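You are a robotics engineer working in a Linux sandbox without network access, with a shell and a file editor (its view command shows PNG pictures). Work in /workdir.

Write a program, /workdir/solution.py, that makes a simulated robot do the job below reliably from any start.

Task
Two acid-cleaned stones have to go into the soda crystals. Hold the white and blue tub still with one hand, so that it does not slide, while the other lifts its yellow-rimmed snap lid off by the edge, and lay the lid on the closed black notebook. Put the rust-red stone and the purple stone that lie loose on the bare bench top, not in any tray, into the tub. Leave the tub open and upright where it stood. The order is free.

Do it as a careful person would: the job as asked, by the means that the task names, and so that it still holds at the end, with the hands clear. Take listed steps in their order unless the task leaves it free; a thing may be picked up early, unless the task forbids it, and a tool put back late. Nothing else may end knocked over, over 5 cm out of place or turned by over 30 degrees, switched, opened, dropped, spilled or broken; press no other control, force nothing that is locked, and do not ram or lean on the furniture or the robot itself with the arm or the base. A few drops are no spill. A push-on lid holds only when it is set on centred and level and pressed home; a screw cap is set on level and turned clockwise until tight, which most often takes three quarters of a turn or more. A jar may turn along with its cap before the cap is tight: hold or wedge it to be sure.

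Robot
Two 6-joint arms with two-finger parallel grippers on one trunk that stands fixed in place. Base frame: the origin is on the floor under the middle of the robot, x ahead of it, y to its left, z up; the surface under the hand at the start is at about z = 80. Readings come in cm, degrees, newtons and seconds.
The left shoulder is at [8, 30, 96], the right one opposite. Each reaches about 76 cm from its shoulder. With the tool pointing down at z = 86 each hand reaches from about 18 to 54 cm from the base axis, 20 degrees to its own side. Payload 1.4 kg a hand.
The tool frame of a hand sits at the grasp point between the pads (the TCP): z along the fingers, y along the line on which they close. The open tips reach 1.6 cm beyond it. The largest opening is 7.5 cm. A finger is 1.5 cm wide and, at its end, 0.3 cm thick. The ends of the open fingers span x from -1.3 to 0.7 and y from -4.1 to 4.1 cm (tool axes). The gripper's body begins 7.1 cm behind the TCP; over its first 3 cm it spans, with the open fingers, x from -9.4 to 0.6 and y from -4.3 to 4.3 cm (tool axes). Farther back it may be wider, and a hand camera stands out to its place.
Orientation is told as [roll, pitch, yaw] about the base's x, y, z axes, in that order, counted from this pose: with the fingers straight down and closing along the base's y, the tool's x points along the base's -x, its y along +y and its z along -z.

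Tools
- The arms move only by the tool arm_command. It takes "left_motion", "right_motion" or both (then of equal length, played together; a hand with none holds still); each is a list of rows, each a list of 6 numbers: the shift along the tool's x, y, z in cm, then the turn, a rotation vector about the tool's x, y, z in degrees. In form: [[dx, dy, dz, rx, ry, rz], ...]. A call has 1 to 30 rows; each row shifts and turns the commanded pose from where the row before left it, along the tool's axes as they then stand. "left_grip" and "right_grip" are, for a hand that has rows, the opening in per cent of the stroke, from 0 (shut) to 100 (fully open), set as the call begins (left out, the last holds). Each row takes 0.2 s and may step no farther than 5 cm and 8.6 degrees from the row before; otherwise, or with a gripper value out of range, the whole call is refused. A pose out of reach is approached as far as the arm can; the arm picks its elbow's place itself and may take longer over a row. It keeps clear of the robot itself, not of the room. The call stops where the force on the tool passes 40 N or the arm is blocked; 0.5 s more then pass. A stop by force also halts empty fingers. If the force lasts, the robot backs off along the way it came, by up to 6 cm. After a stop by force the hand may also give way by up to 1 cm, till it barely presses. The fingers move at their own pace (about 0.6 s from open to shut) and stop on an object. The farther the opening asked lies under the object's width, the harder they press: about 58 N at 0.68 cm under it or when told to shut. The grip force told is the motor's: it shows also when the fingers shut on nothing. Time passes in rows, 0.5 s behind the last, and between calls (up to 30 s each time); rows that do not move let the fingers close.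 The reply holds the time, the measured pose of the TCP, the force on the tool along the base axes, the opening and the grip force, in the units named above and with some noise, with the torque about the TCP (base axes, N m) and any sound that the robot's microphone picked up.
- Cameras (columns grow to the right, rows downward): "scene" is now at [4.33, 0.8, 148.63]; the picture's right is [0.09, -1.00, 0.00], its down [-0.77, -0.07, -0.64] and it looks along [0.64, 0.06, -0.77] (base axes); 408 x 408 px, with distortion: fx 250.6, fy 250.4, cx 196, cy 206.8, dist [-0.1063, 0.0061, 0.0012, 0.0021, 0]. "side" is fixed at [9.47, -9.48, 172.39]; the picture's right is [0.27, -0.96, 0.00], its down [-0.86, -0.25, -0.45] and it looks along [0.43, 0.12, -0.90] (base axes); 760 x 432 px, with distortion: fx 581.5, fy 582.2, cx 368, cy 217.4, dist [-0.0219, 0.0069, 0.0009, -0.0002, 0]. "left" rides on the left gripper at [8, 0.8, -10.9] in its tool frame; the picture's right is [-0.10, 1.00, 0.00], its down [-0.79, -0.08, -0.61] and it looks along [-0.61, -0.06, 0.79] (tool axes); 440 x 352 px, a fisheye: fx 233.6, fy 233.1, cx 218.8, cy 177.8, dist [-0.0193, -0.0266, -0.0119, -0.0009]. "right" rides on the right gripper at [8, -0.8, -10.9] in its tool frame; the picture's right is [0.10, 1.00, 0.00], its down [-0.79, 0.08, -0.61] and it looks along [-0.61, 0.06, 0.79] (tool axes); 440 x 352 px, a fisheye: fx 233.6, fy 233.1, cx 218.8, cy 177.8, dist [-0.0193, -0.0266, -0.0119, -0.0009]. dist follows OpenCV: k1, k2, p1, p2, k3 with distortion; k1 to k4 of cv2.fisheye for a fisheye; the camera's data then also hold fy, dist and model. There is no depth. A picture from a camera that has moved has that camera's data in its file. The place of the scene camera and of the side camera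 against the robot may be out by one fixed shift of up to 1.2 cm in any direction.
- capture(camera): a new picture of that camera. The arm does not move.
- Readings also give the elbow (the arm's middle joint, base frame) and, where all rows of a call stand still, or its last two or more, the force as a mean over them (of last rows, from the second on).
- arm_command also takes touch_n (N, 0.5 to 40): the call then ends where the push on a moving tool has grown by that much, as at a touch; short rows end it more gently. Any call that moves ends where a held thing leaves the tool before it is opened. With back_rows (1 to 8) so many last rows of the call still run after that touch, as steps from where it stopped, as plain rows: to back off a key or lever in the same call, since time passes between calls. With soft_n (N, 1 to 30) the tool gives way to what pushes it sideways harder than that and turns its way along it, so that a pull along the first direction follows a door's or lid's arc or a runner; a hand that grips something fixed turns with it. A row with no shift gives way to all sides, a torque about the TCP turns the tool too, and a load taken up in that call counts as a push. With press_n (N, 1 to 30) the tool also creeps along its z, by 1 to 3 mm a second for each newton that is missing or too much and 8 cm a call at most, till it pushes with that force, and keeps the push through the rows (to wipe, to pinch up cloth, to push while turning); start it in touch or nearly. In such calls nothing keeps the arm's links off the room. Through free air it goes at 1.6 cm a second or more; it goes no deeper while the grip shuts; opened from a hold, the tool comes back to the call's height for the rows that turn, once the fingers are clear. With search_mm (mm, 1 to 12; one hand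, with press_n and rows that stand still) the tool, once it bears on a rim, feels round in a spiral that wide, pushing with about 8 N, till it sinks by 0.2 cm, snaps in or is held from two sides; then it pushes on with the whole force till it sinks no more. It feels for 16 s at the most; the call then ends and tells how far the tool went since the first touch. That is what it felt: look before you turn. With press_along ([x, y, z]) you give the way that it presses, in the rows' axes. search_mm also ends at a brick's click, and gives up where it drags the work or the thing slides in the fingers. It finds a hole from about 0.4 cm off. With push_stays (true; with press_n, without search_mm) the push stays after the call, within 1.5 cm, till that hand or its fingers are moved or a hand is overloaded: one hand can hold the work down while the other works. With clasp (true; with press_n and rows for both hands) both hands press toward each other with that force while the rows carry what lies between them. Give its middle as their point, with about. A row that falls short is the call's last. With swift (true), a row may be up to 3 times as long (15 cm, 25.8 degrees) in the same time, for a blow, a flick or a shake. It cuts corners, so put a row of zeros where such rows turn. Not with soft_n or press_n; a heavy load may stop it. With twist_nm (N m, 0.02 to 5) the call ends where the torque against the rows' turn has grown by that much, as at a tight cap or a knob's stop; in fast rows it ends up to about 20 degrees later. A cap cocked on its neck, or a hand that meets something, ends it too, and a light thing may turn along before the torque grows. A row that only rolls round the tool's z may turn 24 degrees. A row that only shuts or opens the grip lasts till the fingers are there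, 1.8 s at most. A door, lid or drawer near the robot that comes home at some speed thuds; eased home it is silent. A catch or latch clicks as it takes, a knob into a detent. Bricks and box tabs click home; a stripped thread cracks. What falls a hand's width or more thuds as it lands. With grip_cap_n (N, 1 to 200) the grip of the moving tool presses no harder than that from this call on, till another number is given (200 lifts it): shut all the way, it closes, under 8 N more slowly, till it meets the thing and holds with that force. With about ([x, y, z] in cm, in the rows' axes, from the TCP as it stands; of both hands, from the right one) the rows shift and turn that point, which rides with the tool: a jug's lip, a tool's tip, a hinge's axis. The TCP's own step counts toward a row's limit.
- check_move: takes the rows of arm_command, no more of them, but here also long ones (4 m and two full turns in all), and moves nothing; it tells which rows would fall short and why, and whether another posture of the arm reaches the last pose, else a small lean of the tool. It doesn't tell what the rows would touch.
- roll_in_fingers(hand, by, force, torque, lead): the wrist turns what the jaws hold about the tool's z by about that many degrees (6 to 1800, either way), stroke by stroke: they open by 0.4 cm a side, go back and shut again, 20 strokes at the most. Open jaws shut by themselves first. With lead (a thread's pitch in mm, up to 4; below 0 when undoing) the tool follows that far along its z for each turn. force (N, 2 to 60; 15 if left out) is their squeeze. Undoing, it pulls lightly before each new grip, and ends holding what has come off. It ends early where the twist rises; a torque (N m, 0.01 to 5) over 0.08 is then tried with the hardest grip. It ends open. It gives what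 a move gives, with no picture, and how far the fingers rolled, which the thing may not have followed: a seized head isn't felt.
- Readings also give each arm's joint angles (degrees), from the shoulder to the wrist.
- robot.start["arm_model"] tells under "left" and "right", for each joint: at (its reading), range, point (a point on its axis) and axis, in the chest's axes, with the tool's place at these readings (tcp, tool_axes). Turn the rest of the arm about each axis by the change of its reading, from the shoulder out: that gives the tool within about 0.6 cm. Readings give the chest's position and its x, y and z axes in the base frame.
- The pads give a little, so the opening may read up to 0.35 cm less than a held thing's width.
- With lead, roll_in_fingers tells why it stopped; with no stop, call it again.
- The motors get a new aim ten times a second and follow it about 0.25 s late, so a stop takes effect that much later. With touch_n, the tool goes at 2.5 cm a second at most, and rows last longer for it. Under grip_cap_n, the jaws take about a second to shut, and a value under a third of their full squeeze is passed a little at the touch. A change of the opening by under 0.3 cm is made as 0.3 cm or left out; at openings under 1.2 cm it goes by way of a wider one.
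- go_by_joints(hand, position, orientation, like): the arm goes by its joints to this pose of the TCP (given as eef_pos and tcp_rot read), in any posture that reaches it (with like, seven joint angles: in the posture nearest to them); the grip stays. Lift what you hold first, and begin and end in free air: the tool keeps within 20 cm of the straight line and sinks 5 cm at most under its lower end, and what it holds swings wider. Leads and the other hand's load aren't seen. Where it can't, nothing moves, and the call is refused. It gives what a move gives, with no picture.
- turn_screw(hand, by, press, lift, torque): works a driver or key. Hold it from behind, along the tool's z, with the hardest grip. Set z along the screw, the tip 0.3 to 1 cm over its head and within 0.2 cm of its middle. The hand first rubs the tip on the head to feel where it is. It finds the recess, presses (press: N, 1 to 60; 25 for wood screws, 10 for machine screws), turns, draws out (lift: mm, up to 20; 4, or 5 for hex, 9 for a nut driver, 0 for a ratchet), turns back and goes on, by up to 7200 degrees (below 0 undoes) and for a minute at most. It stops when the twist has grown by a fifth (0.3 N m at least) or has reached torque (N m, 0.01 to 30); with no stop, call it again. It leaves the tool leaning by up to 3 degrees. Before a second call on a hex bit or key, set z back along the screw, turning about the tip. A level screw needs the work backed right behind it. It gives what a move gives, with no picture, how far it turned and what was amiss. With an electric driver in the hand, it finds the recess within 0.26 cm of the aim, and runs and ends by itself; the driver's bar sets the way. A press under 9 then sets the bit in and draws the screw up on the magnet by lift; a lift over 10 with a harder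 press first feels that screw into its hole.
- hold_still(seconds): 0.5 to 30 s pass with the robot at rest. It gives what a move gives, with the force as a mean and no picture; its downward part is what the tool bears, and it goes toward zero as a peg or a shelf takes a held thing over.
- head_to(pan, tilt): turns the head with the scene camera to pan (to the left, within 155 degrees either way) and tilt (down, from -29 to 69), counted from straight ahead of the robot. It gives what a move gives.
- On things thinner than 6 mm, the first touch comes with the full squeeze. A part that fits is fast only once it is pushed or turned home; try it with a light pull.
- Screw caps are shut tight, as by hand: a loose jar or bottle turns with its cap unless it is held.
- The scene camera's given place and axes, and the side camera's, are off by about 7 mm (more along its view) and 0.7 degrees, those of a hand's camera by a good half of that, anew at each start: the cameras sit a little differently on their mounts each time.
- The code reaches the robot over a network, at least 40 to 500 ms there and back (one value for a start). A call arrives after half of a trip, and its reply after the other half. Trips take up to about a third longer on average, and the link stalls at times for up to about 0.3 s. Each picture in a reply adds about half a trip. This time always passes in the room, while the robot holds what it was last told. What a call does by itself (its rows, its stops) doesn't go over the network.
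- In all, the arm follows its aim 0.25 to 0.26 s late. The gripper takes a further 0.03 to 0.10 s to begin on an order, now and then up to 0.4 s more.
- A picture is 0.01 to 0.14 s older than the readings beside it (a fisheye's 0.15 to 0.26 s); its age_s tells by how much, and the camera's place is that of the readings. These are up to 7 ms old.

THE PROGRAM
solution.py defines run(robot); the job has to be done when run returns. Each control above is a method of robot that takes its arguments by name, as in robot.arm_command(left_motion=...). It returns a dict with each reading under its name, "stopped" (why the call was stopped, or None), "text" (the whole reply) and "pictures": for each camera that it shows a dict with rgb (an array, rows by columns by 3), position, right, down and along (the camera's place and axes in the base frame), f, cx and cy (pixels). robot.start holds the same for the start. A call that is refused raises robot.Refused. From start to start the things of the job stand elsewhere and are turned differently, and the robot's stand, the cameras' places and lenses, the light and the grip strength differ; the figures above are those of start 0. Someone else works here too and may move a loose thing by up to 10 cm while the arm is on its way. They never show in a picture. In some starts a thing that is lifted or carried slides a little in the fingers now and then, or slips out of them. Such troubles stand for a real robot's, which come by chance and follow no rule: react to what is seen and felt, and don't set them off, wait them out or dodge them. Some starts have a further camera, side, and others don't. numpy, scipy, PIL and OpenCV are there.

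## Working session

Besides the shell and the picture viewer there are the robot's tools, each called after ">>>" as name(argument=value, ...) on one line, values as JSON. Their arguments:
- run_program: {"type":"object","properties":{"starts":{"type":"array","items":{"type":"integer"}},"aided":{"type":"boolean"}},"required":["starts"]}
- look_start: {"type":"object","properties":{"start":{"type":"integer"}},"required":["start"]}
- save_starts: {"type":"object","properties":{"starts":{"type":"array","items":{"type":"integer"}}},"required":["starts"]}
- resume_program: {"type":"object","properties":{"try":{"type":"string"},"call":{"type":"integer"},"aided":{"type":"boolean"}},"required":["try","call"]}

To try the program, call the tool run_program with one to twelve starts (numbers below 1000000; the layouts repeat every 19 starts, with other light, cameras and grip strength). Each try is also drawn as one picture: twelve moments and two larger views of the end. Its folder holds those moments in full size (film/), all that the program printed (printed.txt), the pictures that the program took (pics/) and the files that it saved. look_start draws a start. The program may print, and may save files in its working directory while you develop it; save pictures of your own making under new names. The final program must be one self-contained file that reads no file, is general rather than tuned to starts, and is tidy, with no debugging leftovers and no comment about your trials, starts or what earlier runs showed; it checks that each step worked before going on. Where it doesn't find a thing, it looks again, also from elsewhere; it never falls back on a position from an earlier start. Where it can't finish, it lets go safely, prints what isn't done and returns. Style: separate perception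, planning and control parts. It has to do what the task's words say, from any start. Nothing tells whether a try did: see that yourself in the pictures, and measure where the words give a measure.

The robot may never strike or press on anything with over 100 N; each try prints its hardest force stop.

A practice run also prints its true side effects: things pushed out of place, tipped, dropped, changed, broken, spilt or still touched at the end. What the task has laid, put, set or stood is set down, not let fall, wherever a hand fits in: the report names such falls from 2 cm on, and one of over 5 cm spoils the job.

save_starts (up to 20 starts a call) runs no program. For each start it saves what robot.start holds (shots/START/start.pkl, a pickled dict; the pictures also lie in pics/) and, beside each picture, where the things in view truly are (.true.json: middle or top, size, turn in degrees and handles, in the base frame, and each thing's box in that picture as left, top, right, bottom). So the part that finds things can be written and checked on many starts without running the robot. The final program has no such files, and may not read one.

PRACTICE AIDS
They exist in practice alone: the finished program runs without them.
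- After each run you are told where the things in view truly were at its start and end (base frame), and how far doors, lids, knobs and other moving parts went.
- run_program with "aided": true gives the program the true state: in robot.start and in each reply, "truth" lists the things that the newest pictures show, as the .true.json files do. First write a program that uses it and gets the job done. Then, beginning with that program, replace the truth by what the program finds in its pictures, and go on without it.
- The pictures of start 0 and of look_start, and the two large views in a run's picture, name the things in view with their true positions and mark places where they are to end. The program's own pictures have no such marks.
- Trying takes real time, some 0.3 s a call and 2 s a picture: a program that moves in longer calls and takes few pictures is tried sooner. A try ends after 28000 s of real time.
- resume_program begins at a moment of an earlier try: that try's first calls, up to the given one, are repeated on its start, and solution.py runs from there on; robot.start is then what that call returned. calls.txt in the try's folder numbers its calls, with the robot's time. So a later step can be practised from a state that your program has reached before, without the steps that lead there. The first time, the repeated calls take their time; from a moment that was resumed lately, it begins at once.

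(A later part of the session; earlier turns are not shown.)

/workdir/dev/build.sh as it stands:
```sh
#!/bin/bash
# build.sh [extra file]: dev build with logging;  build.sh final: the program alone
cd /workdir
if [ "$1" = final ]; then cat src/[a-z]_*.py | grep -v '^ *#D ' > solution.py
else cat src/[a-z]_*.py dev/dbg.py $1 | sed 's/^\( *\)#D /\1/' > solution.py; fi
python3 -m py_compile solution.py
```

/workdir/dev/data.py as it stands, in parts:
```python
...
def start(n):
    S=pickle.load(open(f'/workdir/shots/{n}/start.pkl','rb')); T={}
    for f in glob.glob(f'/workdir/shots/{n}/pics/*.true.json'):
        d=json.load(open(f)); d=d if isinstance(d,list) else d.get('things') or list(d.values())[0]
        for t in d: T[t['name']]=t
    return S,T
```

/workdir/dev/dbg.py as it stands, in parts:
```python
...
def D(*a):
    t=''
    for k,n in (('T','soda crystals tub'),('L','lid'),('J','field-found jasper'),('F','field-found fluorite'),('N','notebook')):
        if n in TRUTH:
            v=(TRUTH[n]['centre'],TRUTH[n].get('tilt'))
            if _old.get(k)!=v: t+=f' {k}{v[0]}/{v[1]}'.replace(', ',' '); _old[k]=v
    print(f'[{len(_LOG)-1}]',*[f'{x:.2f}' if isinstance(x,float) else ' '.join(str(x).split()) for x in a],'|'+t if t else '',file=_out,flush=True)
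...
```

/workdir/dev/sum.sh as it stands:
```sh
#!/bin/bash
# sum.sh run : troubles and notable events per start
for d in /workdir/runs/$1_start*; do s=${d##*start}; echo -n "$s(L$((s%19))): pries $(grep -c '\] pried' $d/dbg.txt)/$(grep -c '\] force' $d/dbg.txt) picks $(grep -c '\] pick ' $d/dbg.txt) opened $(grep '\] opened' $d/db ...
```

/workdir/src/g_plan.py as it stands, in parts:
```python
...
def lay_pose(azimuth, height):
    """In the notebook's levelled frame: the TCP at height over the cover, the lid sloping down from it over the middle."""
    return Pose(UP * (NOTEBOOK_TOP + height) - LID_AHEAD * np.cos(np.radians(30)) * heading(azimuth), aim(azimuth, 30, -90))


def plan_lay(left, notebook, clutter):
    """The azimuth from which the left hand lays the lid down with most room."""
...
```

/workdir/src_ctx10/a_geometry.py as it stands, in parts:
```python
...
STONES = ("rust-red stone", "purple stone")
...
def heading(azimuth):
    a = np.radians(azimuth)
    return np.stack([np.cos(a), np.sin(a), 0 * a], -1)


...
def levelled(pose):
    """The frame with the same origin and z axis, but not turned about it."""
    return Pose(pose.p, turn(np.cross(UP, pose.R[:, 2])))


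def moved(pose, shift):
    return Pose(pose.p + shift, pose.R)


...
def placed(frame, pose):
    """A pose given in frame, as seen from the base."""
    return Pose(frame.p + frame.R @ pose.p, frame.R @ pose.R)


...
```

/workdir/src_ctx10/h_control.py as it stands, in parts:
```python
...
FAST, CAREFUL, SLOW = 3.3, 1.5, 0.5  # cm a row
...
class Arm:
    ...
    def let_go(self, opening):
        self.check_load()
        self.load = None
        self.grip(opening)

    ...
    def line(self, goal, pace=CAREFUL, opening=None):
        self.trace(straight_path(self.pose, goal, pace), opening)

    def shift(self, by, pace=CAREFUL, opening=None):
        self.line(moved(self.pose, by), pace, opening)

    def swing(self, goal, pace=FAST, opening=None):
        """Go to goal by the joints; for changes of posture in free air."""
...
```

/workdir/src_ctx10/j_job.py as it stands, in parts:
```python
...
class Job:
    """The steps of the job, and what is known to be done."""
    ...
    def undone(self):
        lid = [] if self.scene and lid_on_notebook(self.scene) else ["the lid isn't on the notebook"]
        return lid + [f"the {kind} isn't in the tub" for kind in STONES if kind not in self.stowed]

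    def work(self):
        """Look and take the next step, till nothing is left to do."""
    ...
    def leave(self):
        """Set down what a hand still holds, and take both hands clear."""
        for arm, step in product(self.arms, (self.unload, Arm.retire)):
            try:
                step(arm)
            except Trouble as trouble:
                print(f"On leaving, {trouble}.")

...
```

>>> run_program(starts=[212,213,214,215,216,217,218,219,220,221,222,223])

```text
start 212: the program ran to its end; ended at 232 s after 178 calls; force stops 0; side effects: none; picture: runs/055_start212/film.png
truly, at the start (base frame, cm): soda crystals tub middle [43.7, 14.2, 85.4], turned 67.0 degrees; field-found jasper middle [49.1, -1.0, 81.4], turned 33.0 degrees; field-found fluorite middle [67.0, -2.7, 81.4], turned 14.0 degrees; notebook middle [52.0, 35.0, 80.6], turned -90.0 degrees; lid middle [43.7, 14.2, 90.6], turned 67.0 degrees; microfibre cloth middle [53.1, -55.1, 80.3], its own corners [[36.5, -38.1, 80.3], [36.3, -70.5, 80.4], [68.6, -71.3, 80.3], [68.8, -39.0, 80.5]], 100% lying open; green stilbite note middle [71.2, 28.4, 80.8], its own corners [[69.0, 31.4, 80.8], [68.9, 25.6, 80.8], [74.1, 26.7, 80.8], [73.8, 30.5, 80.8]], 100% lying open; peach stilbite on basalt middle [71.8, 28.2, 82.0], turned -90.0 degrees; red agate geode middle [71.5, 35.5, 81.9], turned -90.0 degrees; nail brush middle [71.0, -41.0, 81.7], turned -80.0 degrees; green bismuth note middle [72.4, 22.0, 80.8], its own corners [[70.1, 24.3, 80.9], [69.6, 20.1, 80.8], [74.8, 19.3, 80.8], [74.6, 24.8, 80.8]], 100% lying open; narrow geode half middle [72.6, 38.2, 81.7], turned -90.0 degrees; bismuth crystal middle [72.2, 20.6, 81.6], turned -90.0 degrees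; dark blue dyed geode half middle [71.1, 44.9, 81.7], turned -90.0 degrees; big amethyst cluster middle [71.2, 12.7, 82.9], turned -90.0 degrees; pink geodes note middle [72.5, 45.3, 80.8], its own corners [[69.6, 47.6, 80.8], [70.4, 42.7, 80.8], [74.7, 42.7, 80.8], [75.5, 47.6, 80.8]], 100% lying open
truly, at the end (base frame, cm): soda crystals tub middle [43.6, 13.8, 85.4], turned 65.0 degrees; field-found jasper middle [44.4, 13.8, 82.9], turned 37.0 degrees; field-found fluorite middle [40.5, 15.0, 82.7], turned 73.0 degrees; lid middle [51.8, 34.5, 81.8], turned 88.0 degrees; notebook middle [51.9, 35.1, 80.6], turned -90.0 degrees; microfibre cloth middle [53.1, -55.1, 80.3], its own corners [[36.5, -38.1, 80.3], [36.3, -70.5, 80.4], [68.6, -71.3, 80.3], [68.8, -39.0, 80.5]], 100% lying open; red agate geode middle [71.5, 35.5, 81.9], turned -90.0 degrees; dark blue dyed geode half middle [71.1, 44.9, 81.7], turned -90.0 degrees; narrow geode half middle [72.6, 38.2, 81.7], turned -90.0 degrees; nail brush middle [71.0, -41.0, 81.7], turned -80.0 degrees; peach stilbite on basalt middle [71.8, 28.2, 82.0], turned -90.0 degrees; green stilbite note middle [71.2, 28.4, 80.8], its own corners [[69.0, 31.4, 80.8], [68.9, 25.6, 80.8], [74.1, 26.7, 80.8], [73.8, 30.5, 80.8]], 100% lying open; pink geodes note middle [72.5, 45.3, 80.8], its own corners [[69.6, 47.6, 80.8], [70.4, 42.7, 80.8], [74.7, 42.7, 80.8], [75.5, 47.6, 80.8]], 100% lying open; teal dyed geode half middle [73.7, 47.2, 81.7], turned -90.0 degrees; small grey geode half middle [75.4, 41.9, 81.6], turned -90.0 degrees; wide pink geode half middle [77.2, 38.1, 82.2], turned -90.0 degrees
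Done.

start 213: the program ran to its end; ended at 276 s after 222 calls; force stops 0; side effects: none; picture: runs/055_start213/film.png
truly, at the start (base frame, cm): soda crystals tub middle [53.0, 16.8, 85.4], turned -8.0 degrees; field-found jasper middle [43.3, -9.4, 81.4], turned 131.0 degrees; field-found fluorite middle [64.4, -7.5, 81.4], turned -88.0 degrees; notebook middle [47.0, 35.0, 80.6], turned -90.0 degrees; lid middle [53.0, 16.8, 90.6], turned -8.0 degrees; microfibre cloth middle [48.1, -55.1, 80.3], its own corners [[31.5, -38.1, 80.3], [31.3, -70.5, 80.4], [63.6, -71.3, 80.3], [63.8, -39.0, 80.5]], 100% lying open; green stilbite note middle [66.2, 28.4, 80.8], its own corners [[64.0, 31.4, 80.8], [63.9, 25.6, 80.8], [69.1, 26.7, 80.8], [68.8, 30.5, 80.8]], 100% lying open; peach stilbite on basalt middle [66.8, 28.2, 82.0], turned -90.0 degrees; red agate geode middle [66.5, 35.5, 81.9], turned -90.0 degrees; small bismuth bar middle [65.3, 19.9, 81.2], turned -90.0 degrees; nail brush middle [66.0, -41.0, 81.7], turned -80.0 degrees; green bismuth note middle [67.4, 22.0, 80.8], its own corners [[65.1, 24.3, 80.9], [64.6, 20.1, 80.8], [69.8, 19.3, 80.8], [69.6, 24.8, 80.8]], 100% lying open; narrow geode half middle [67.6, 38.2, 81.7], turned -90.0 degrees; bismuth crystal middle [67.2, 20.6, 81.6], turned -90.0 degrees; dark blue dyed geode half middle [66.1, 44.9, 81.7], turned -90.0 degrees; steel pin magnet middle [69.0, -19.0, 81.3], turned -90.0 degrees
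truly, at the end (base frame, cm): soda crystals tub middle [53.3, 16.5, 85.4], turned -11.0 degrees; field-found jasper middle [53.6, 16.0, 82.8], turned 160.0 degrees; field-found fluorite middle [56.3, 17.7, 83.1], turned -29.0 degrees; lid middle [46.8, 34.5, 81.8], turned 17.0 degrees; notebook middle [47.0, 35.0, 80.6], turned -90.0 degrees; nail brush middle [66.0, -41.0, 81.7], turned -80.0 degrees; microfibre cloth middle [48.1, -55.1, 80.3], its own corners [[31.5, -38.1, 80.3], [31.3, -70.5, 80.4], [63.6, -71.3, 80.3], [63.8, -39.0, 80.5]], 100% lying open; red agate geode middle [66.5, 35.5, 81.9], turned -90.0 degrees; narrow geode half middle [67.6, 38.2, 81.7], turned -90.0 degrees; dark blue dyed geode half middle [66.1, 44.9, 81.7], turned -90.0 degrees; peach stilbite on basalt middle [66.8, 28.2, 82.0], turned -90.0 degrees; green stilbite note middle [66.2, 28.4, 80.8], its own corners [[64.0, 31.4, 80.8], [63.9, 25.6, 80.8], [69.1, 26.7, 80.8], [68.8, 30.5, 80.8]], 100% lying open; pink geodes note middle [67.5, 45.3, 80.8], its own corners [[64.6, 47.6, 80.8], [65.4, 42.7, 80.8], [69.7, 42.7, 80.8], [70.5, 47.6, 80.8]], 100% lying open; teal dyed geode half middle [68.7, 47.2, 81.7], turned -90.0 degrees; small grey geode half middle [70.4, 41.9, 81.6], turned -90.0 degrees; wide pink geode half middle [72.2, 38.1, 82.2], turned -90.0 degrees
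Done.

start 214: the program ran to its end; ended at 290 s after 185 calls; force stops 0; side effects: none; picture: runs/055_start214/film.png
truly, at the start (base frame, cm): soda crystals tub middle [50.1, 11.1, 85.4], turned 61.0 degrees; field-found jasper middle [56.7, -3.5, 81.4], turned 47.0 degrees; field-found fluorite middle [64.0, -15.4, 81.4], turned 74.0 degrees; notebook middle [52.0, 35.0, 80.6], turned -90.0 degrees; lid middle [50.1, 11.1, 90.6], turned 61.0 degrees; microfibre cloth middle [53.1, -55.1, 80.3], its own corners [[36.5, -38.1, 80.3], [36.3, -70.5, 80.4], [68.6, -71.3, 80.3], [68.8, -39.0, 80.5]], 100% lying open; nail brush middle [71.0, -41.0, 81.7], turned -80.0 degrees; big amethyst cluster middle [71.2, 12.7, 82.9], turned -90.0 degrees; steel pin magnet middle [74.0, -19.0, 81.3], turned -90.0 degrees; blue agate slice middle [76.4, 31.5, 81.1], turned -90.0 degrees; alabaster slab middle [75.9, 22.0, 81.4], turned -90.0 degrees; wide pink geode half middle [77.2, 38.1, 82.2], turned -90.0 degrees; long dark amethyst middle [75.5, 15.9, 82.4], turned -90.0 degrees; white magnesite slab middle [78.3, 22.5, 81.5], turned -90.0 degrees; green agate note middle [78.9, 31.6, 81.0], its own corners [[75.8, 33.4, 80.8], [76.6, 29.2, 80.8], [80.3, 27.8, 80.8], [81.1, 34.1, 81.9]], 100% lying open; pale amethyst middle [75.9, 10.9, 82.9], turned -90.0 degrees
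truly, at the end (base frame, cm): soda crystals tub middle [50.7, 10.2, 85.4], turned 56.0 degrees; field-found jasper middle [52.2, 9.0, 82.9], turned 24.0 degrees; field-found fluorite middle [52.2, 12.7, 83.1], turned 111.0 degrees; lid middle [51.9, 34.4, 81.8], turned 78.0 degrees; notebook middle [52.0, 35.0, 80.6], turned -90.0 degrees; microfibre cloth middle [53.1, -55.1, 80.3], its own corners [[36.5, -38.1, 80.3], [36.3, -70.5, 80.4], [68.6, -71.3, 80.3], [68.8, -39.0, 80.5]], 100% lying open; nail brush middle [71.0, -41.0, 81.7], turned -80.0 degrees; teal dyed geode half middle [73.7, 47.2, 81.7], turned -90.0 degrees; small grey geode half middle [75.4, 41.9, 81.6], turned -90.0 degrees; wide pink geode half middle [77.2, 38.1, 82.2], turned -90.0 degrees; blue agate slice middle [76.4, 31.5, 81.1], turned -90.0 degrees; steel pin magnet middle [74.0, -19.0, 81.3], turned -90.0 degrees; gypsum fan middle [73.3, 54.5, 82.3], turned -90.0 degrees
Done.

start 215: the program ran to its end; ended at 329 s after 244 calls; force stops 0; side effects: none; picture: runs/055_start215/film.png
truly, at the start (base frame, cm): soda crystals tub middle [64.0, 15.7, 85.4], turned 73.0 degrees; field-found jasper middle [58.4, 1.6, 81.4], turned 88.0 degrees; field-found fluorite middle [68.9, -12.8, 81.4], turned 9.0 degrees; notebook middle [57.0, 35.0, 80.6], turned -90.0 degrees; lid middle [64.0, 15.7, 90.6], turned 73.0 degrees; microfibre cloth middle [58.1, -55.1, 80.3], its own corners [[41.5, -38.1, 80.3], [41.3, -70.5, 80.4], [73.6, -71.3, 80.3], [73.8, -39.0, 80.5]], 100% lying open; green stilbite note middle [76.2, 28.4, 80.8], its own corners [[74.0, 31.4, 80.8], [73.9, 25.6, 80.8], [79.1, 26.7, 80.8], [78.8, 30.5, 80.8]], 100% lying open; small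 bismuth bar middle [75.3, 19.9, 81.2], turned -90.0 degrees; peach stilbite on basalt middle [76.8, 28.2, 82.0], turned -90.0 degrees; red agate geode middle [76.5, 35.5, 81.9], turned -90.0 degrees; nail brush middle [76.0, -41.0, 81.7], turned -80.0 degrees; green bismuth note middle [77.4, 22.0, 80.8], its own corners [[75.1, 24.3, 80.9], [74.6, 20.1, 80.8], [79.8, 19.3, 80.8], [79.6, 24.8, 80.8]], 100% lying open; narrow geode half middle [77.6, 38.2, 81.7], turned -90.0 degrees; bismuth crystal middle [77.2, 20.6, 81.6], turned -90.0 degrees; dark blue dyed geode half middle [76.1, 44.9, 81.7], turned -90.0 degrees; big amethyst cluster middle [76.2, 12.7, 82.9], turned -90.0 degrees
truly, at the end (base frame, cm): soda crystals tub middle [64.9, 15.1, 85.4], turned 78.0 degrees; field-found jasper middle [64.1, 14.6, 82.3], turned 57.0 degrees; field-found fluorite middle [67.4, 14.0, 83.1], turned 64.0 degrees; lid middle [56.6, 34.5, 81.8], turned 93.0 degrees; notebook middle [56.9, 35.1, 80.6], turned -90.0 degrees; microfibre cloth middle [58.1, -55.1, 80.3], its own corners [[41.5, -38.1, 80.3], [41.3, -70.5, 80.4], [73.6, -71.3, 80.3], [73.8, -39.0, 80.5]], 100% lying open; red agate geode middle [76.5, 35.5, 81.9], turned -90.0 degrees; dark blue dyed geode half middle [76.1, 44.9, 81.7], turned -90.0 degrees; narrow geode half middle [77.6, 38.2, 81.7], turned -90.0 degrees; peach stilbite on basalt middle [76.8, 28.2, 82.0], turned -90.0 degrees; green stilbite note middle [76.2, 28.4, 80.8], its own corners [[74.0, 31.4, 80.8], [73.9, 25.6, 80.8], [79.1, 26.7, 80.8], [78.8, 30.5, 80.8]], 100% lying open; pink geodes note middle [77.5, 45.3, 80.8], its own corners [[74.6, 47.6, 80.8], [75.4, 42.7, 80.8], [79.7, 42.7, 80.8], [80.5, 47.6, 80.8]], 100%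 lying open; nail brush middle [76.0, -41.0, 81.7], turned -80.0 degrees; small bismuth bar middle [75.3, 19.9, 81.2], turned -90.0 degrees; teal dyed geode half middle [78.7, 47.2, 81.7], turned -90.0 degrees
Done.

start 216: the program ran to its end; ended at 242 s after 192 calls; force stops 0; side effects: none; picture: runs/055_start216/film.png
truly, at the start (base frame, cm): soda crystals tub middle [39.9, 8.7, 85.4], turned 110.0 degrees; field-found jasper middle [39.1, -8.9, 81.4], turned -33.0 degrees; field-found fluorite middle [46.1, -4.0, 81.4], turned -136.0 degrees; notebook middle [47.0, 40.0, 80.6], turned -90.0 degrees; lid middle [39.9, 8.7, 90.6], turned 110.0 degrees; microfibre cloth middle [48.1, -50.1, 80.3], its own corners [[31.5, -33.1, 80.3], [31.3, -65.5, 80.4], [63.6, -66.3, 80.3], [63.8, -34.0, 80.5]], 100% lying open; nail brush middle [66.0, -36.0, 81.7], turned -80.0 degrees; green stilbite note middle [66.2, 33.4, 80.8], its own corners [[64.0, 36.4, 80.8], [63.9, 30.6, 80.8], [69.1, 31.7, 80.8], [68.8, 35.5, 80.8]], 100% lying open; peach stilbite on basalt middle [66.8, 33.2, 82.0], turned -90.0 degrees; green bismuth note middle [67.4, 27.0, 80.8], its own corners [[65.1, 29.3, 80.9], [64.6, 25.1, 80.8], [69.8, 24.3, 80.8], [69.6, 29.8, 80.8]], 100% lying open; bismuth crystal middle [67.2, 25.6, 81.6], turned -90.0 degrees; red agate geode middle [66.5, 40.5, 81.9], turned -90.0 degrees; big amethyst cluster middle [66.2, 17.7, 82.9], turned -90.0 degrees; narrow geode half middle [67.6, 43.2, 81.7], turned -90.0 degrees; alabaster slab middle [70.9, 27.0, 81.4], turned -90.0 degrees; long dark amethyst middle [70.5, 20.9, 82.4], turned -90.0 degrees
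truly, at the end (base frame, cm): soda crystals tub middle [40.1, 8.2, 85.4], turned 109.0 degrees; field-found jasper middle [39.9, 9.1, 82.8], turned 6.0 degrees; field-found fluorite middle [42.1, 6.8, 83.0], turned -130.0 degrees; lid middle [47.3, 40.0, 81.8], turned 130.0 degrees; notebook middle [46.9, 40.1, 80.6], turned -90.0 degrees; microfibre cloth middle [48.1, -50.1, 80.3], its own corners [[31.5, -33.1, 80.3], [31.3, -65.5, 80.4], [63.6, -66.3, 80.3], [63.8, -34.0, 80.5]], 100% lying open; nail brush middle [66.0, -36.0, 81.7], turned -80.0 degrees; peach stilbite on basalt middle [66.8, 33.2, 82.0], turned -90.0 degrees; red agate geode middle [66.5, 40.5, 81.9], turned -90.0 degrees; green stilbite note middle [66.2, 33.4, 80.8], its own corners [[64.0, 36.4, 80.8], [63.9, 30.6, 80.8], [69.1, 31.7, 80.8], [68.8, 35.5, 80.8]], 100% lying open; narrow geode half middle [67.6, 43.2, 81.7], turned -90.0 degrees; bismuth crystal middle [67.2, 25.6, 81.6], turned -90.0 degrees; dark blue dyed geode half middle [66.1, 49.9, 81.7], turned -90.0 degrees; green bismuth note middle [67.4, 27.0, 80.8], its own corners [[65.1, 29.3, 80.9], [64.6, 25.1, 80.8], [69.8, 24.3, 80.8], [69.6, 29.8, 80.8]], 100% lying open; wide pink geode half middle [72.2, 43.1, 82.2], turned -90.0 degrees; blue agate slice middle [71.4, 36.5, 81.1], turned -90.0 degrees
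Done.

start 217: the program ran to its end; ended at 224 s after 177 calls; force stops 0; side effects: none; picture: runs/055_start217/film.png
truly, at the start (base frame, cm): soda crystals tub middle [49.1, 3.1, 85.4], turned -16.0 degrees; field-found jasper middle [47.5, -15.0, 81.4], turned 105.0 degrees; field-found fluorite middle [68.7, -11.7, 81.4], turned 174.0 degrees; notebook middle [52.0, 35.0, 80.6], turned -90.0 degrees; lid middle [49.1, 3.1, 90.6], turned -16.0 degrees; microfibre cloth middle [53.1, -55.1, 80.3], its own corners [[36.5, -38.1, 80.3], [36.3, -70.5, 80.4], [68.6, -71.3, 80.3], [68.8, -39.0, 80.5]], 100% lying open; green stilbite note middle [71.2, 28.4, 80.8], its own corners [[69.0, 31.4, 80.8], [68.9, 25.6, 80.8], [74.1, 26.7, 80.8], [73.8, 30.5, 80.8]], 100% lying open; peach stilbite on basalt middle [71.8, 28.2, 82.0], turned -90.0 degrees; red agate geode middle [71.5, 35.5, 81.9], turned -90.0 degrees; small bismuth bar middle [70.3, 19.9, 81.2], turned -90.0 degrees; nail brush middle [71.0, -41.0, 81.7], turned -80.0 degrees; green bismuth note middle [72.4, 22.0, 80.8], its own corners [[70.1, 24.3, 80.9], [69.6, 20.1, 80.8], [74.8, 19.3, 80.8], [74.6, 24.8, 80.8]], 100% lying open; narrow geode half middle [72.6, 38.2, 81.7], turned -90.0 degrees; bismuth crystal middle [72.2, 20.6, 81.6], turned -90.0 degrees; dark blue dyed geode half middle [71.1, 44.9, 81.7], turned -90.0 degrees; big amethyst cluster middle [71.2, 12.7, 82.9], turned -90.0 degrees
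truly, at the end (base frame, cm): soda crystals tub middle [49.3, 2.8, 85.4], turned -16.0 degrees; field-found jasper middle [50.1, 3.0, 82.5], turned 114.0 degrees; field-found fluorite middle [51.8, 5.0, 83.4], turned 137.0 degrees; lid middle [51.9, 34.3, 81.8], turned 4.0 degrees; notebook middle [51.9, 35.0, 80.6], turned -90.0 degrees; microfibre cloth middle [53.1, -55.1, 80.3], its own corners [[36.5, -38.1, 80.3], [36.3, -70.5, 80.4], [68.6, -71.3, 80.3], [68.8, -39.0, 80.5]], 100% lying open; nail brush middle [71.0, -41.0, 81.7], turned -80.0 degrees; red agate geode middle [71.5, 35.5, 81.9], turned -90.0 degrees; dark blue dyed geode half middle [71.1, 44.9, 81.7], turned -90.0 degrees; narrow geode half middle [72.6, 38.2, 81.7], turned -90.0 degrees; peach stilbite on basalt middle [71.8, 28.2, 82.0], turned -90.0 degrees; green stilbite note middle [71.2, 28.4, 80.8], its own corners [[69.0, 31.4, 80.8], [68.9, 25.6, 80.8], [74.1, 26.7, 80.8], [73.8, 30.5, 80.8]], 100% lying open; pink geodes note middle [72.5, 45.3, 80.8], its own corners [[69.6, 47.6, 80.8], [70.4, 42.7, 80.8], [74.7, 42.7, 80.8], [75.5, 47.6, 80.8]], 100% lying open; teal dyed geode half middle [73.7, 47.2, 81.7], turned -90.0 degrees; small grey geode half middle [75.4, 41.9, 81.6], turned -90.0 degrees; small bismuth bar middle [70.3, 19.9, 81.2], turned -90.0 degrees
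Done.

start 218: the program ran to its end; ended at 283 s after 225 calls; force stops 0; side effects: none; picture: runs/055_start218/film.png
truly, at the start (base frame, cm): soda crystals tub middle [45.1, 21.9, 85.4], turned 98.0 degrees; field-found jasper middle [54.9, 7.0, 81.4], turned 76.0 degrees; field-found fluorite middle [62.6, -11.4, 81.4], turned 26.0 degrees; lid middle [45.1, 21.9, 90.6], turned 98.0 degrees; notebook middle [52.0, 40.0, 80.6], turned -90.0 degrees; microfibre cloth middle [53.1, -50.1, 80.3], its own corners [[36.5, -33.1, 80.3], [36.3, -65.5, 80.4], [68.6, -66.3, 80.3], [68.8, -34.0, 80.5]], 100% lying open; nail brush middle [71.0, -36.0, 81.7], turned -80.0 degrees; steel pin magnet middle [74.0, -14.0, 81.3], turned -90.0 degrees; small bismuth bar middle [70.3, 24.9, 81.2], turned -90.0 degrees; green stilbite note middle [71.2, 33.4, 80.8], its own corners [[69.0, 36.4, 80.8], [68.9, 30.6, 80.8], [74.1, 31.7, 80.8], [73.8, 35.5, 80.8]], 100% lying open; peach stilbite on basalt middle [71.8, 33.2, 82.0], turned -90.0 degrees; green bismuth note middle [72.4, 27.0, 80.8], its own corners [[70.1, 29.3, 80.9], [69.6, 25.1, 80.8], [74.8, 24.3, 80.8], [74.6, 29.8, 80.8]], 100% lying open; bismuth crystal middle [72.2, 25.6, 81.6], turned -90.0 degrees; red agate geode middle [71.5, 40.5, 81.9], turned -90.0 degrees; big amethyst cluster middle [71.2, 17.7, 82.9], turned -90.0 degrees; narrow geode half middle [72.6, 43.2, 81.7], turned -90.0 degrees
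truly, at the end (base frame, cm): soda crystals tub middle [45.2, 21.4, 85.4], turned 98.0 degrees; field-found jasper middle [45.6, 21.6, 82.8], turned 88.0 degrees; field-found fluorite middle [42.0, 20.8, 82.8], turned 120.0 degrees; lid middle [51.4, 39.5, 81.8], turned 119.0 degrees; notebook middle [52.0, 40.0, 80.6], turned -90.0 degrees; microfibre cloth middle [53.1, -50.1, 80.3], its own corners [[36.5, -33.1, 80.3], [36.3, -65.5, 80.4], [68.6, -66.3, 80.3], [68.8, -34.0, 80.5]], 100% lying open; nail brush middle [71.0, -36.0, 81.7], turned -80.0 degrees; peach stilbite on basalt middle [71.8, 33.2, 82.0], turned -90.0 degrees; red agate geode middle [71.5, 40.5, 81.9], turned -90.0 degrees; green stilbite note middle [71.2, 33.4, 80.8], its own corners [[69.0, 36.4, 80.8], [68.9, 30.6, 80.8], [74.1, 31.7, 80.8], [73.8, 35.5, 80.8]], 100% lying open; small bismuth bar middle [70.3, 24.9, 81.2], turned -90.0 degrees; narrow geode half middle [72.6, 43.2, 81.7], turned -90.0 degrees; dark blue dyed geode half middle [71.1, 49.9, 81.7], turned -90.0 degrees; bismuth crystal middle [72.2, 25.6, 81.6], turned -90.0 degrees; green bismuth note middle [72.4, 27.0, 80.8], its own corners [[70.1, 29.3, 80.9], [69.6, 25.1, 80.8], [74.8, 24.3, 80.8], [74.6, 29.8, 80.8]], 100% lying open; big amethyst cluster middle [71.2, 17.7, 82.9], turned -90.0 degrees
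Done.

start 219: the program ran to its end; ended at 311 s after 254 calls; force stops 0; side effects: none; picture: runs/055_start219/film.png
truly, at the start (base frame, cm): soda crystals tub middle [50.5, 13.0, 85.4], turned 133.0 degrees; field-found jasper middle [55.6, -19.7, 81.4], turned -109.0 degrees; field-found fluorite middle [54.9, -7.2, 81.4], turned 121.0 degrees; notebook middle [52.0, 30.0, 80.6], turned -90.0 degrees; lid middle [50.5, 13.0, 90.6], turned 133.0 degrees; red agate geode middle [71.5, 30.5, 81.9], turned -90.0 degrees; dark blue dyed geode half middle [71.1, 39.9, 81.7], turned -90.0 degrees; green stilbite note middle [71.2, 23.4, 80.8], its own corners [[69.0, 26.4, 80.8], [68.9, 20.6, 80.8], [74.1, 21.7, 80.8], [73.8, 25.5, 80.8]], 100% lying open; microfibre cloth middle [53.1, -60.1, 80.3], its own corners [[36.5, -43.1, 80.3], [36.3, -75.5, 80.4], [68.6, -76.3, 80.3], [68.8, -44.0, 80.5]], 100% lying open; peach stilbite on basalt middle [71.8, 23.2, 82.0], turned -90.0 degrees; narrow geode half middle [72.6, 33.2, 81.7], turned -90.0 degrees; small bismuth bar middle [70.3, 14.9, 81.2], turned -90.0 degrees; pink geodes note middle [72.5, 40.3, 80.8], its own corners [[69.6, 42.6, 80.8], [70.4, 37.7, 80.8], [74.7, 37.7, 80.8], [75.5, 42.6, 80.8]], 100% lying open; steel pin magnet middle [74.0, -24.0, 81.3], turned -90.0 degrees; nail brush middle [71.0, -46.0, 81.7], turned -80.0 degrees; green bismuth note middle [72.4, 17.0, 80.8], its own corners [[70.1, 19.3, 80.9], [69.6, 15.1, 80.8], [74.8, 14.3, 80.8], [74.6, 19.8, 80.8]], 100% lying open
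truly, at the end (base frame, cm): soda crystals tub middle [49.7, 12.8, 85.4], turned 129.0 degrees; field-found jasper middle [50.1, 10.9, 83.1], turned -15.0 degrees; field-found fluorite middle [49.1, 13.8, 82.7], turned 147.0 degrees; lid middle [51.2, 29.6, 81.8], turned 161.0 degrees; notebook middle [51.8, 30.2, 80.6], turned -90.0 degrees; nail brush middle [71.0, -46.0, 81.7], turned -80.0 degrees; microfibre cloth middle [53.1, -60.1, 80.3], its own corners [[36.5, -43.1, 80.3], [36.3, -75.5, 80.4], [68.6, -76.3, 80.3], [68.8, -44.0, 80.5]], 100% lying open; dark blue dyed geode half middle [71.1, 39.9, 81.7], turned -90.0 degrees; red agate geode middle [71.5, 30.5, 81.9], turned -90.0 degrees; narrow geode half middle [72.6, 33.2, 81.7], turned -90.0 degrees; round desert rose middle [70.5, 51.0, 82.7], turned -90.0 degrees; pink geodes note middle [72.5, 40.3, 80.8], its own corners [[69.6, 42.6, 80.8], [70.4, 37.7, 80.8], [74.7, 37.7, 80.8], [75.5, 42.6, 80.8]], 100% lying open
Done.

start 220: the program ran to its end; ended at 229 s after 184 calls; force stops 0; side effects: none; picture: runs/055_start220/film.png
truly, at the start (base frame, cm): soda crystals tub middle [43.7, 12.3, 85.4], turned 16.0 degrees; field-found jasper middle [48.4, -4.9, 81.4], turned 146.0 degrees; field-found fluorite middle [61.6, 9.1, 81.4], turned 29.0 degrees; notebook middle [52.0, 40.0, 80.6], turned -90.0 degrees; lid middle [43.7, 12.3, 90.6], turned 16.0 degrees; microfibre cloth middle [53.1, -50.1, 80.3], its own corners [[36.5, -33.1, 80.3], [36.3, -65.5, 80.4], [68.6, -66.3, 80.3], [68.8, -34.0, 80.5]], 100% lying open; small bismuth bar middle [70.3, 24.9, 81.2], turned -90.0 degrees; nail brush middle [71.0, -36.0, 81.7], turned -80.0 degrees; green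 stilbite note middle [71.2, 33.4, 80.8], its own corners [[69.0, 36.4, 80.8], [68.9, 30.6, 80.8], [74.1, 31.7, 80.8], [73.8, 35.5, 80.8]], 100% lying open; peach stilbite on basalt middle [71.8, 33.2, 82.0], turned -90.0 degrees; green bismuth note middle [72.4, 27.0, 80.8], its own corners [[70.1, 29.3, 80.9], [69.6, 25.1, 80.8], [74.8, 24.3, 80.8], [74.6, 29.8, 80.8]], 100% lying open; bismuth crystal middle [72.2, 25.6, 81.6], turned -90.0 degrees; red agate geode middle [71.5, 40.5, 81.9], turned -90.0 degrees; big amethyst cluster middle [71.2, 17.7, 82.9], turned -90.0 degrees; narrow geode half middle [72.6, 43.2, 81.7], turned -90.0 degrees; alabaster slab middle [75.9, 27.0, 81.4], turned -90.0 degrees
truly, at the end (base frame, cm): soda crystals tub middle [44.4, 11.7, 85.4], turned 12.0 degrees; field-found jasper middle [45.2, 10.8, 82.9], turned 164.0 degrees; field-found fluorite middle [42.8, 14.4, 82.7], turned 52.0 degrees; lid middle [51.7, 39.3, 81.8], turned 48.0 degrees; notebook middle [51.7, 40.2, 80.6], turned -90.0 degrees; microfibre cloth middle [53.1, -50.1, 80.3], its own corners [[36.5, -33.1, 80.3], [36.3, -65.5, 80.4], [68.6, -66.3, 80.3], [68.8, -34.0, 80.5]], 100% lying open; nail brush middle [71.0, -36.0, 81.7], turned -80.0 degrees; peach stilbite on basalt middle [71.8, 33.2, 82.0], turned -90.0 degrees; red agate geode middle [71.5, 40.5, 81.9], turned -90.0 degrees; green stilbite note middle [71.2, 33.4, 80.8], its own corners [[69.0, 36.4, 80.8], [68.9, 30.6, 80.8], [74.1, 31.7, 80.8], [73.8, 35.5, 80.8]], 100% lying open; small bismuth bar middle [70.3, 24.9, 81.2], turned -90.0 degrees; narrow geode half middle [72.6, 43.2, 81.7], turned -90.0 degrees; dark blue dyed geode half middle [71.1, 49.9, 81.7], turned -90.0 degrees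; bismuth crystal middle [72.2, 25.6, 81.6], turned -90.0 degrees; green bismuth note middle [72.4, 27.0, 80.8], its own corners [[70.1, 29.3, 80.9], [69.6, 25.1, 80.8], [74.8, 24.3, 80.8], [74.6, 29.8, 80.8]], 100% lying open; big amethyst cluster middle [71.2, 17.7, 82.9], turned -90.0 degrees
Done.

start 221: the program ran to its end; ended at 292 s after 193 calls; force stops 0; side effects: none; picture: runs/055_start221/film.png
truly, at the start (base frame, cm): soda crystals tub middle [44.1, 16.7, 85.4], turned 76.0 degrees; field-found jasper middle [37.5, -9.1, 81.4], turned -104.0 degrees; field-found fluorite middle [52.9, -5.7, 81.4], turned 117.0 degrees; notebook middle [47.0, 35.0, 80.6], turned -90.0 degrees; lid middle [44.1, 16.7, 90.6], turned 76.0 degrees; microfibre cloth middle [48.1, -55.1, 80.3], its own corners [[31.5, -38.1, 80.3], [31.3, -70.5, 80.4], [63.6, -71.3, 80.3], [63.8, -39.0, 80.5]], 100% lying open; peach stilbite on basalt middle [66.8, 28.2, 82.0], turned -90.0 degrees; red agate geode middle [66.5, 35.5, 81.9], turned -90.0 degrees; small bismuth bar middle [65.3, 19.9, 81.2], turned -90.0 degrees; nail brush middle [66.0, -41.0, 81.7], turned -80.0 degrees; narrow geode half middle [67.6, 38.2, 81.7], turned -90.0 degrees; steel pin magnet middle [69.0, -19.0, 81.3], turned -90.0 degrees; big amethyst cluster middle [66.2, 12.7, 82.9], turned -90.0 degrees; blue agate slice middle [71.4, 31.5, 81.1], turned -90.0 degrees; alabaster slab middle [70.9, 22.0, 81.4], turned -90.0 degrees; small grey geode half middle [70.4, 41.9, 81.6], turned -90.0 degrees
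truly, at the end (base frame, cm): soda crystals tub middle [44.3, 16.4, 85.4], turned 75.0 degrees; field-found jasper middle [44.6, 17.0, 82.8], turned -57.0 degrees; field-found fluorite middle [41.5, 15.7, 82.9], turned 117.0 degrees; nail brush middle [66.0, -41.0, 81.7], turned -80.0 degrees; lid middle [46.4, 34.2, 81.8], turned 98.0 degrees; notebook middle [47.0, 35.0, 80.6], turned -90.0 degrees; microfibre cloth middle [48.1, -55.1, 80.3], its own corners [[31.5, -38.1, 80.3], [31.3, -70.5, 80.4], [63.6, -71.3, 80.3], [63.8, -39.0, 80.5]], 100% lying open; steel pin magnet middle [69.0, -19.0, 81.3], turned -90.0 degrees; red agate geode middle [66.5, 35.5, 81.9], turned -90.0 degrees; narrow geode half middle [67.6, 38.2, 81.7], turned -90.0 degrees; peach stilbite on basalt middle [66.8, 28.2, 82.0], turned -90.0 degrees; pink geodes note middle [67.5, 45.3, 80.8], its own corners [[64.6, 47.6, 80.8], [65.4, 42.7, 80.8], [69.7, 42.7, 80.8], [70.5, 47.6, 80.8]], 100% lying open; teal dyed geode half middle [68.7, 47.2, 81.7], turned -90.0 degrees; small grey geode half middle [70.4, 41.9, 81.6], turned -90.0 degrees; wide pink geode half middle [72.2, 38.1, 82.2], turned -90.0 degrees; small bismuth bar middle [65.3, 19.9, 81.2], turned -90.0 degrees
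Done.

start 222: the program ran to its end; ended at 277 s after 195 calls; force stops 0; side effects: none; picture: runs/055_start222/film.png
truly, at the start (base frame, cm): soda crystals tub middle [46.9, -0.1, 85.4], turned -171.0 degrees; field-found jasper middle [58.6, -0.6, 81.4], turned 86.0 degrees; field-found fluorite middle [67.3, -2.0, 81.4], turned -122.0 degrees; notebook middle [52.0, 35.0, 80.6], turned -90.0 degrees; microfibre cloth middle [53.1, -55.1, 80.3], its own corners [[36.5, -38.1, 80.3], [36.3, -70.5, 80.4], [68.6, -71.3, 80.3], [68.8, -39.0, 80.5]], 100% lying open; lid middle [46.9, -0.1, 90.6], turned -171.0 degrees; green stilbite note middle [71.2, 28.4, 80.8], its own corners [[69.0, 31.4, 80.8], [68.9, 25.6, 80.8], [74.1, 26.7, 80.8], [73.8, 30.5, 80.8]], 100% lying open; peach stilbite on basalt middle [71.8, 28.2, 82.0], turned -90.0 degrees; red agate geode middle [71.5, 35.5, 81.9], turned -90.0 degrees; small bismuth bar middle [70.3, 19.9, 81.2], turned -90.0 degrees; nail brush middle [71.0, -41.0, 81.7], turned -80.0 degrees; green bismuth note middle [72.4, 22.0, 80.8], its own corners [[70.1, 24.3, 80.9], [69.6, 20.1, 80.8], [74.8, 19.3, 80.8], [74.6, 24.8, 80.8]], 100% lying open; narrow geode half middle [72.6, 38.2, 81.7], turned -90.0 degrees; bismuth crystal middle [72.2, 20.6, 81.6], turned -90.0 degrees; dark blue dyed geode half middle [71.1, 44.9, 81.7], turned -90.0 degrees; big amethyst cluster middle [71.2, 12.7, 82.9], turned -90.0 degrees
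truly, at the end (base frame, cm): soda crystals tub middle [47.0, 0.1, 85.4], turned -171.0 degrees; field-found jasper middle [49.7, 0.3, 83.3], turned 76.0 degrees; field-found fluorite middle [46.9, 0.1, 82.7], turned -118.0 degrees; lid middle [51.4, 34.5, 81.8], turned -149.0 degrees; notebook middle [52.0, 35.0, 80.6], turned -90.0 degrees; microfibre cloth middle [53.1, -55.1, 80.3], its own corners [[36.5, -38.1, 80.3], [36.3, -70.5, 80.4], [68.6, -71.3, 80.3], [68.8, -39.0, 80.5]], 100% lying open; nail brush middle [71.0, -41.0, 81.7], turned -80.0 degrees; red agate geode middle [71.5, 35.5, 81.9], turned -90.0 degrees; dark blue dyed geode half middle [71.1, 44.9, 81.7], turned -90.0 degrees; narrow geode half middle [72.6, 38.2, 81.7], turned -90.0 degrees; peach stilbite on basalt middle [71.8, 28.2, 82.0], turned -90.0 degrees; green stilbite note middle [71.2, 28.4, 80.8], its own corners [[69.0, 31.4, 80.8], [68.9, 25.6, 80.8], [74.1, 26.7, 80.8], [73.8, 30.5, 80.8]], 100% lying open; pink geodes note middle [72.5, 45.3, 80.8], its own corners [[69.6, 47.6, 80.8], [70.4, 42.7, 80.8], [74.7, 42.7, 80.8], [75.5, 47.6, 80.8]], 100% lying open; teal dyed geode half middle [73.7, 47.2, 81.7], turned -90.0 degrees; small bismuth bar middle [70.3, 19.9, 81.2], turned -90.0 degrees; small grey geode half middle [75.4, 41.9, 81.6], turned -90.0 degrees
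Done.

start 223: the program ran to its end; ended at 300 s after 195 calls; force stops 0; side effects: none; picture: runs/055_start223/film.png
truly, at the start (base frame, cm): soda crystals tub middle [43.0, 12.3, 85.4], turned -30.0 degrees; field-found jasper middle [56.7, -13.6, 81.4], turned -64.0 degrees; field-found fluorite middle [55.1, -1.2, 81.4], turned 47.0 degrees; notebook middle [52.0, 35.0, 80.6], turned -90.0 degrees; lid middle [43.0, 12.3, 90.6], turned -30.0 degrees; microfibre cloth middle [53.1, -55.1, 80.3], its own corners [[36.5, -38.1, 80.3], [36.3, -70.5, 80.4], [68.6, -71.3, 80.3], [68.8, -39.0, 80.5]], 100% lying open; green stilbite note middle [71.2, 28.4, 80.8], its own corners [[69.0, 31.4, 80.8], [68.9, 25.6, 80.8], [74.1, 26.7, 80.8], [73.8, 30.5, 80.8]], 100% lying open; peach stilbite on basalt middle [71.8, 28.2, 82.0], turned -90.0 degrees; red agate geode middle [71.5, 35.5, 81.9], turned -90.0 degrees; small bismuth bar middle [70.3, 19.9, 81.2], turned -90.0 degrees; nail brush middle [71.0, -41.0, 81.7], turned -80.0 degrees; green bismuth note middle [72.4, 22.0, 80.8], its own corners [[70.1, 24.3, 80.9], [69.6, 20.1, 80.8], [74.8, 19.3, 80.8], [74.6, 24.8, 80.8]], 100% lying open; narrow geode half middle [72.6, 38.2, 81.7], turned -90.0 degrees; bismuth crystal middle [72.2, 20.6, 81.6], turned -90.0 degrees; dark blue dyed geode half middle [71.1, 44.9, 81.7], turned -90.0 degrees; big amethyst cluster middle [71.2, 12.7, 82.9], turned -90.0 degrees
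truly, at the end (base frame, cm): soda crystals tub middle [43.4, 11.8, 85.4], turned -33.0 degrees; field-found jasper middle [43.2, 12.7, 82.8], turned -32.0 degrees; field-found fluorite middle [44.8, 8.9, 82.8], turned -5.0 degrees; lid middle [52.1, 34.9, 81.8], turned -9.0 degrees; notebook middle [51.9, 35.0, 80.6], turned -90.0 degrees; red agate geode middle [71.5, 35.5, 81.9], turned -90.0 degrees; dark blue dyed geode half middle [71.1, 44.9, 81.7], turned -90.0 degrees; narrow geode half middle [72.6, 38.2, 81.7], turned -90.0 degrees; peach stilbite on basalt middle [71.8, 28.2, 82.0], turned -90.0 degrees; microfibre cloth middle [53.1, -55.1, 80.3], its own corners [[36.5, -38.1, 80.3], [36.3, -70.5, 80.4], [68.6, -71.3, 80.3], [68.8, -39.0, 80.5]], 100% lying open; green stilbite note middle [71.2, 28.4, 80.8], its own corners [[69.0, 31.4, 80.8], [68.9, 25.6, 80.8], [74.1, 26.7, 80.8], [73.8, 30.5, 80.8]], 100% lying open; nail brush middle [71.0, -41.0, 81.7], turned -80.0 degrees; pink geodes note middle [72.5, 45.3, 80.8], its own corners [[69.6, 47.6, 80.8], [70.4, 42.7, 80.8], [74.7, 42.7, 80.8], [75.5, 47.6, 80.8]], 100% lying open; small bismuth bar middle [70.3, 19.9, 81.2], turned -90.0 degrees; teal dyed geode half middle [73.7, 47.2, 81.7], turned -90.0 degrees; small grey geode half middle [75.4, 41.9, 81.6], turned -90.0 degrees
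Done.
```

```bash
cd /workdir && dev/sum.sh 055; python3 - <<'E'
from PIL import Image
import glob
ims=[]
for s in range(212,224):
    im=Image.open(f'/workdir/runs/055_start{s}/film.png').crop((120,600,520,1000)).crop((30,90,330,290)).resize((450,300))
    ims.append(im)
W=Image.new('RGB',(450*4,300*3))
for i,im in enumerate(ims): W.paste(im,(i%4*450,i//4*300))
W.save('/workdir/v/a.png')
E
```

```text
212(L3): pries 1/1 picks 2 opened 1.02 1.02 
213(L4): pries 1/1 picks 3 opened 0.99 1.00 
214(L5): pries 1/1 picks 2 opened 0.99 1.02 
215(L6): pries 1/1 picks 3 opened 0.99 0.99 
216(L7): pries 1/1 picks 2 opened 1.02 1.02 
217(L8): pries 1/1 picks 2 opened 1.00 1.00 
218(L9): pries 1/1 picks 3 opened 1.00 1.00 
219(L10): pries 1/2 picks 3 opened 1.00 1.00 
220(L11): pries 1/1 picks 2 opened 0.98 0.98 
221(L12): pries 1/1 picks 2 opened 1.00 1.00 
222(L13): pries 1/1 picks 2 opened 0.98 1.01 
223(L14): pries 1/1 picks 2 opened 1.01 1.01 
```

View /workdir/v/a.png

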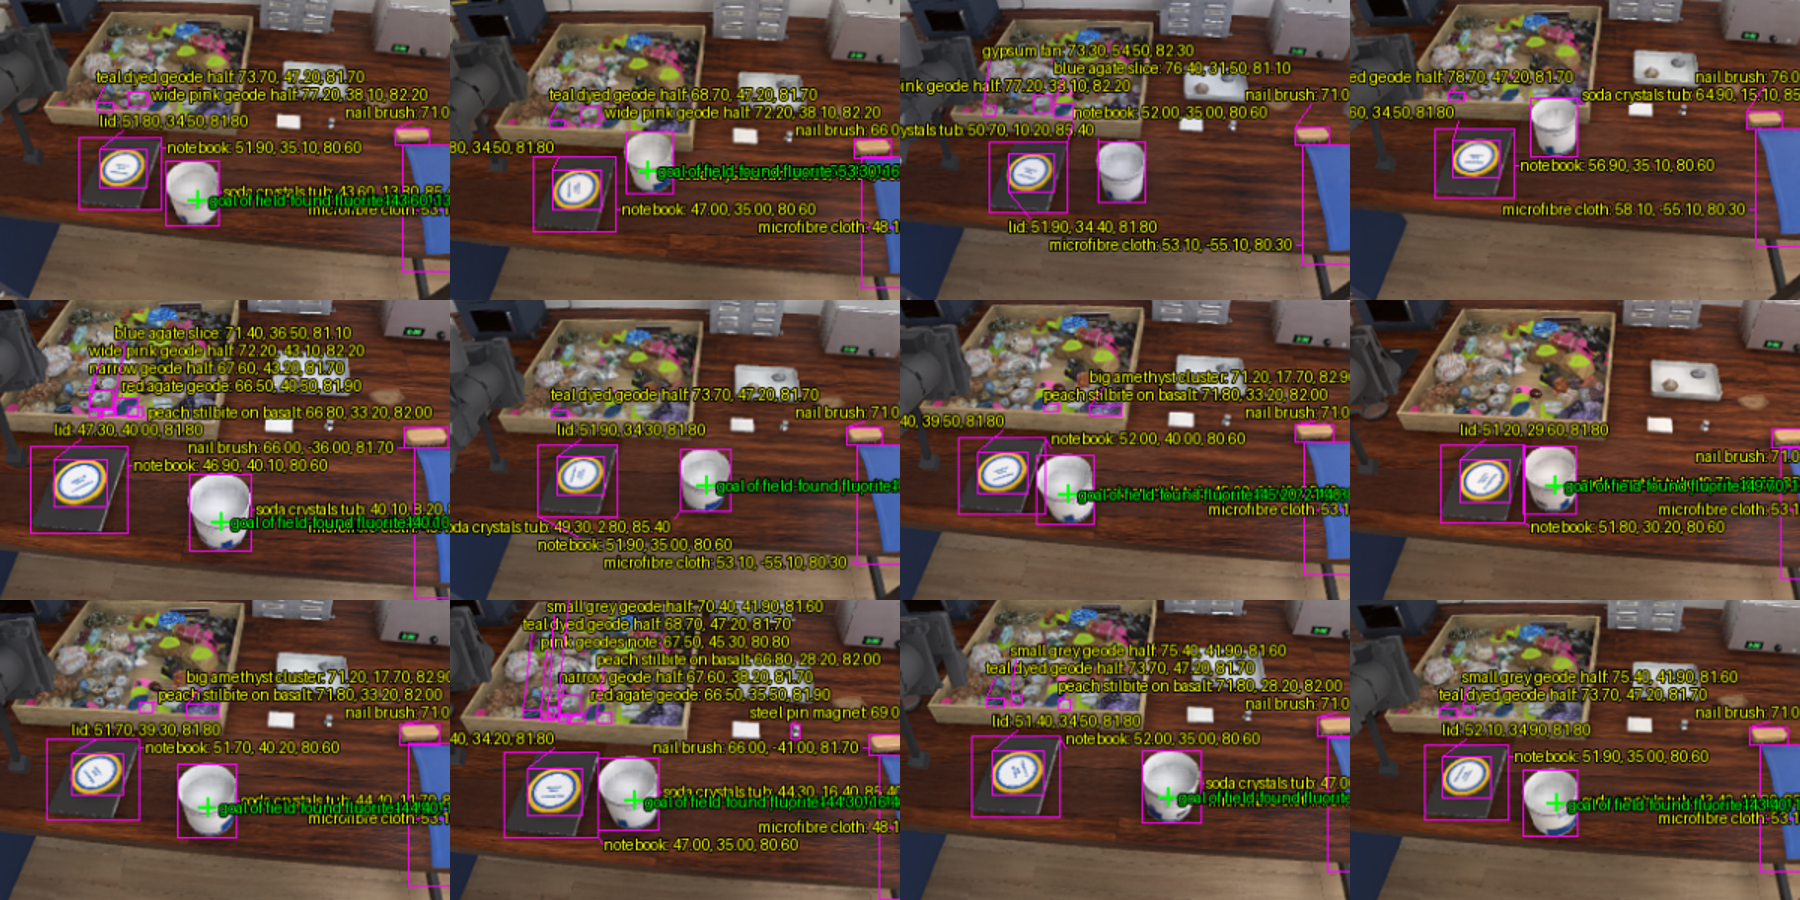

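```bash
cd /workdir && cat > dev/x3.py <<'E'

OFFS = {8.7: (0, -10.5), 3.1: (0, -7.5), -0.1: (0, 9.5), 12.3: (-12, 1), 14.2: (9, 7), 16.8: (-8, 7)}
_lay = Job.lay_lid
def lay_badly(self, offset=0.0, insist=True):
    Job.lay_lid = _lay
    left = self.left
    off = np.r_[OFFS[min(OFFS, key=lambda y: abs(y - Y0[0]))], 0]
    azimuth = plan_lay(left.kinematics, self.scene.notebook, self.scene.clutter)
    nb = levelled(moved(self.scene.notebook, offset + off))
    left.swing(moved(lay_pose(azimuth, 18), nb.p), CAREFUL)
    left.line(placed(nb, lay_pose(azimuth, 5.8)))
    left.let_go(2.2)
    left.line(placed(nb, lay_pose(azimuth, 2.3)), SLOW)
    left.shift(-3.5 * heading(azimuth), SLOW)
    D('laid badly', off)
Y0 = []
def run(robot):
    Job.lay_lid = lay_badly
    Y0[:] = [next(t for t in robot.start['truth'] if t['name'] == 'soda crystals tub')['centre'][1]]
    job = Job(robot); job.ROUNDS = 7; job.stowed = set(STONES)
    try: job.work()
    except Stuck as s: print('stuck', s)
    job.leave(); print(job.undone())
E
dev/build.sh dev/x3.py
```

```text
(no output)
```

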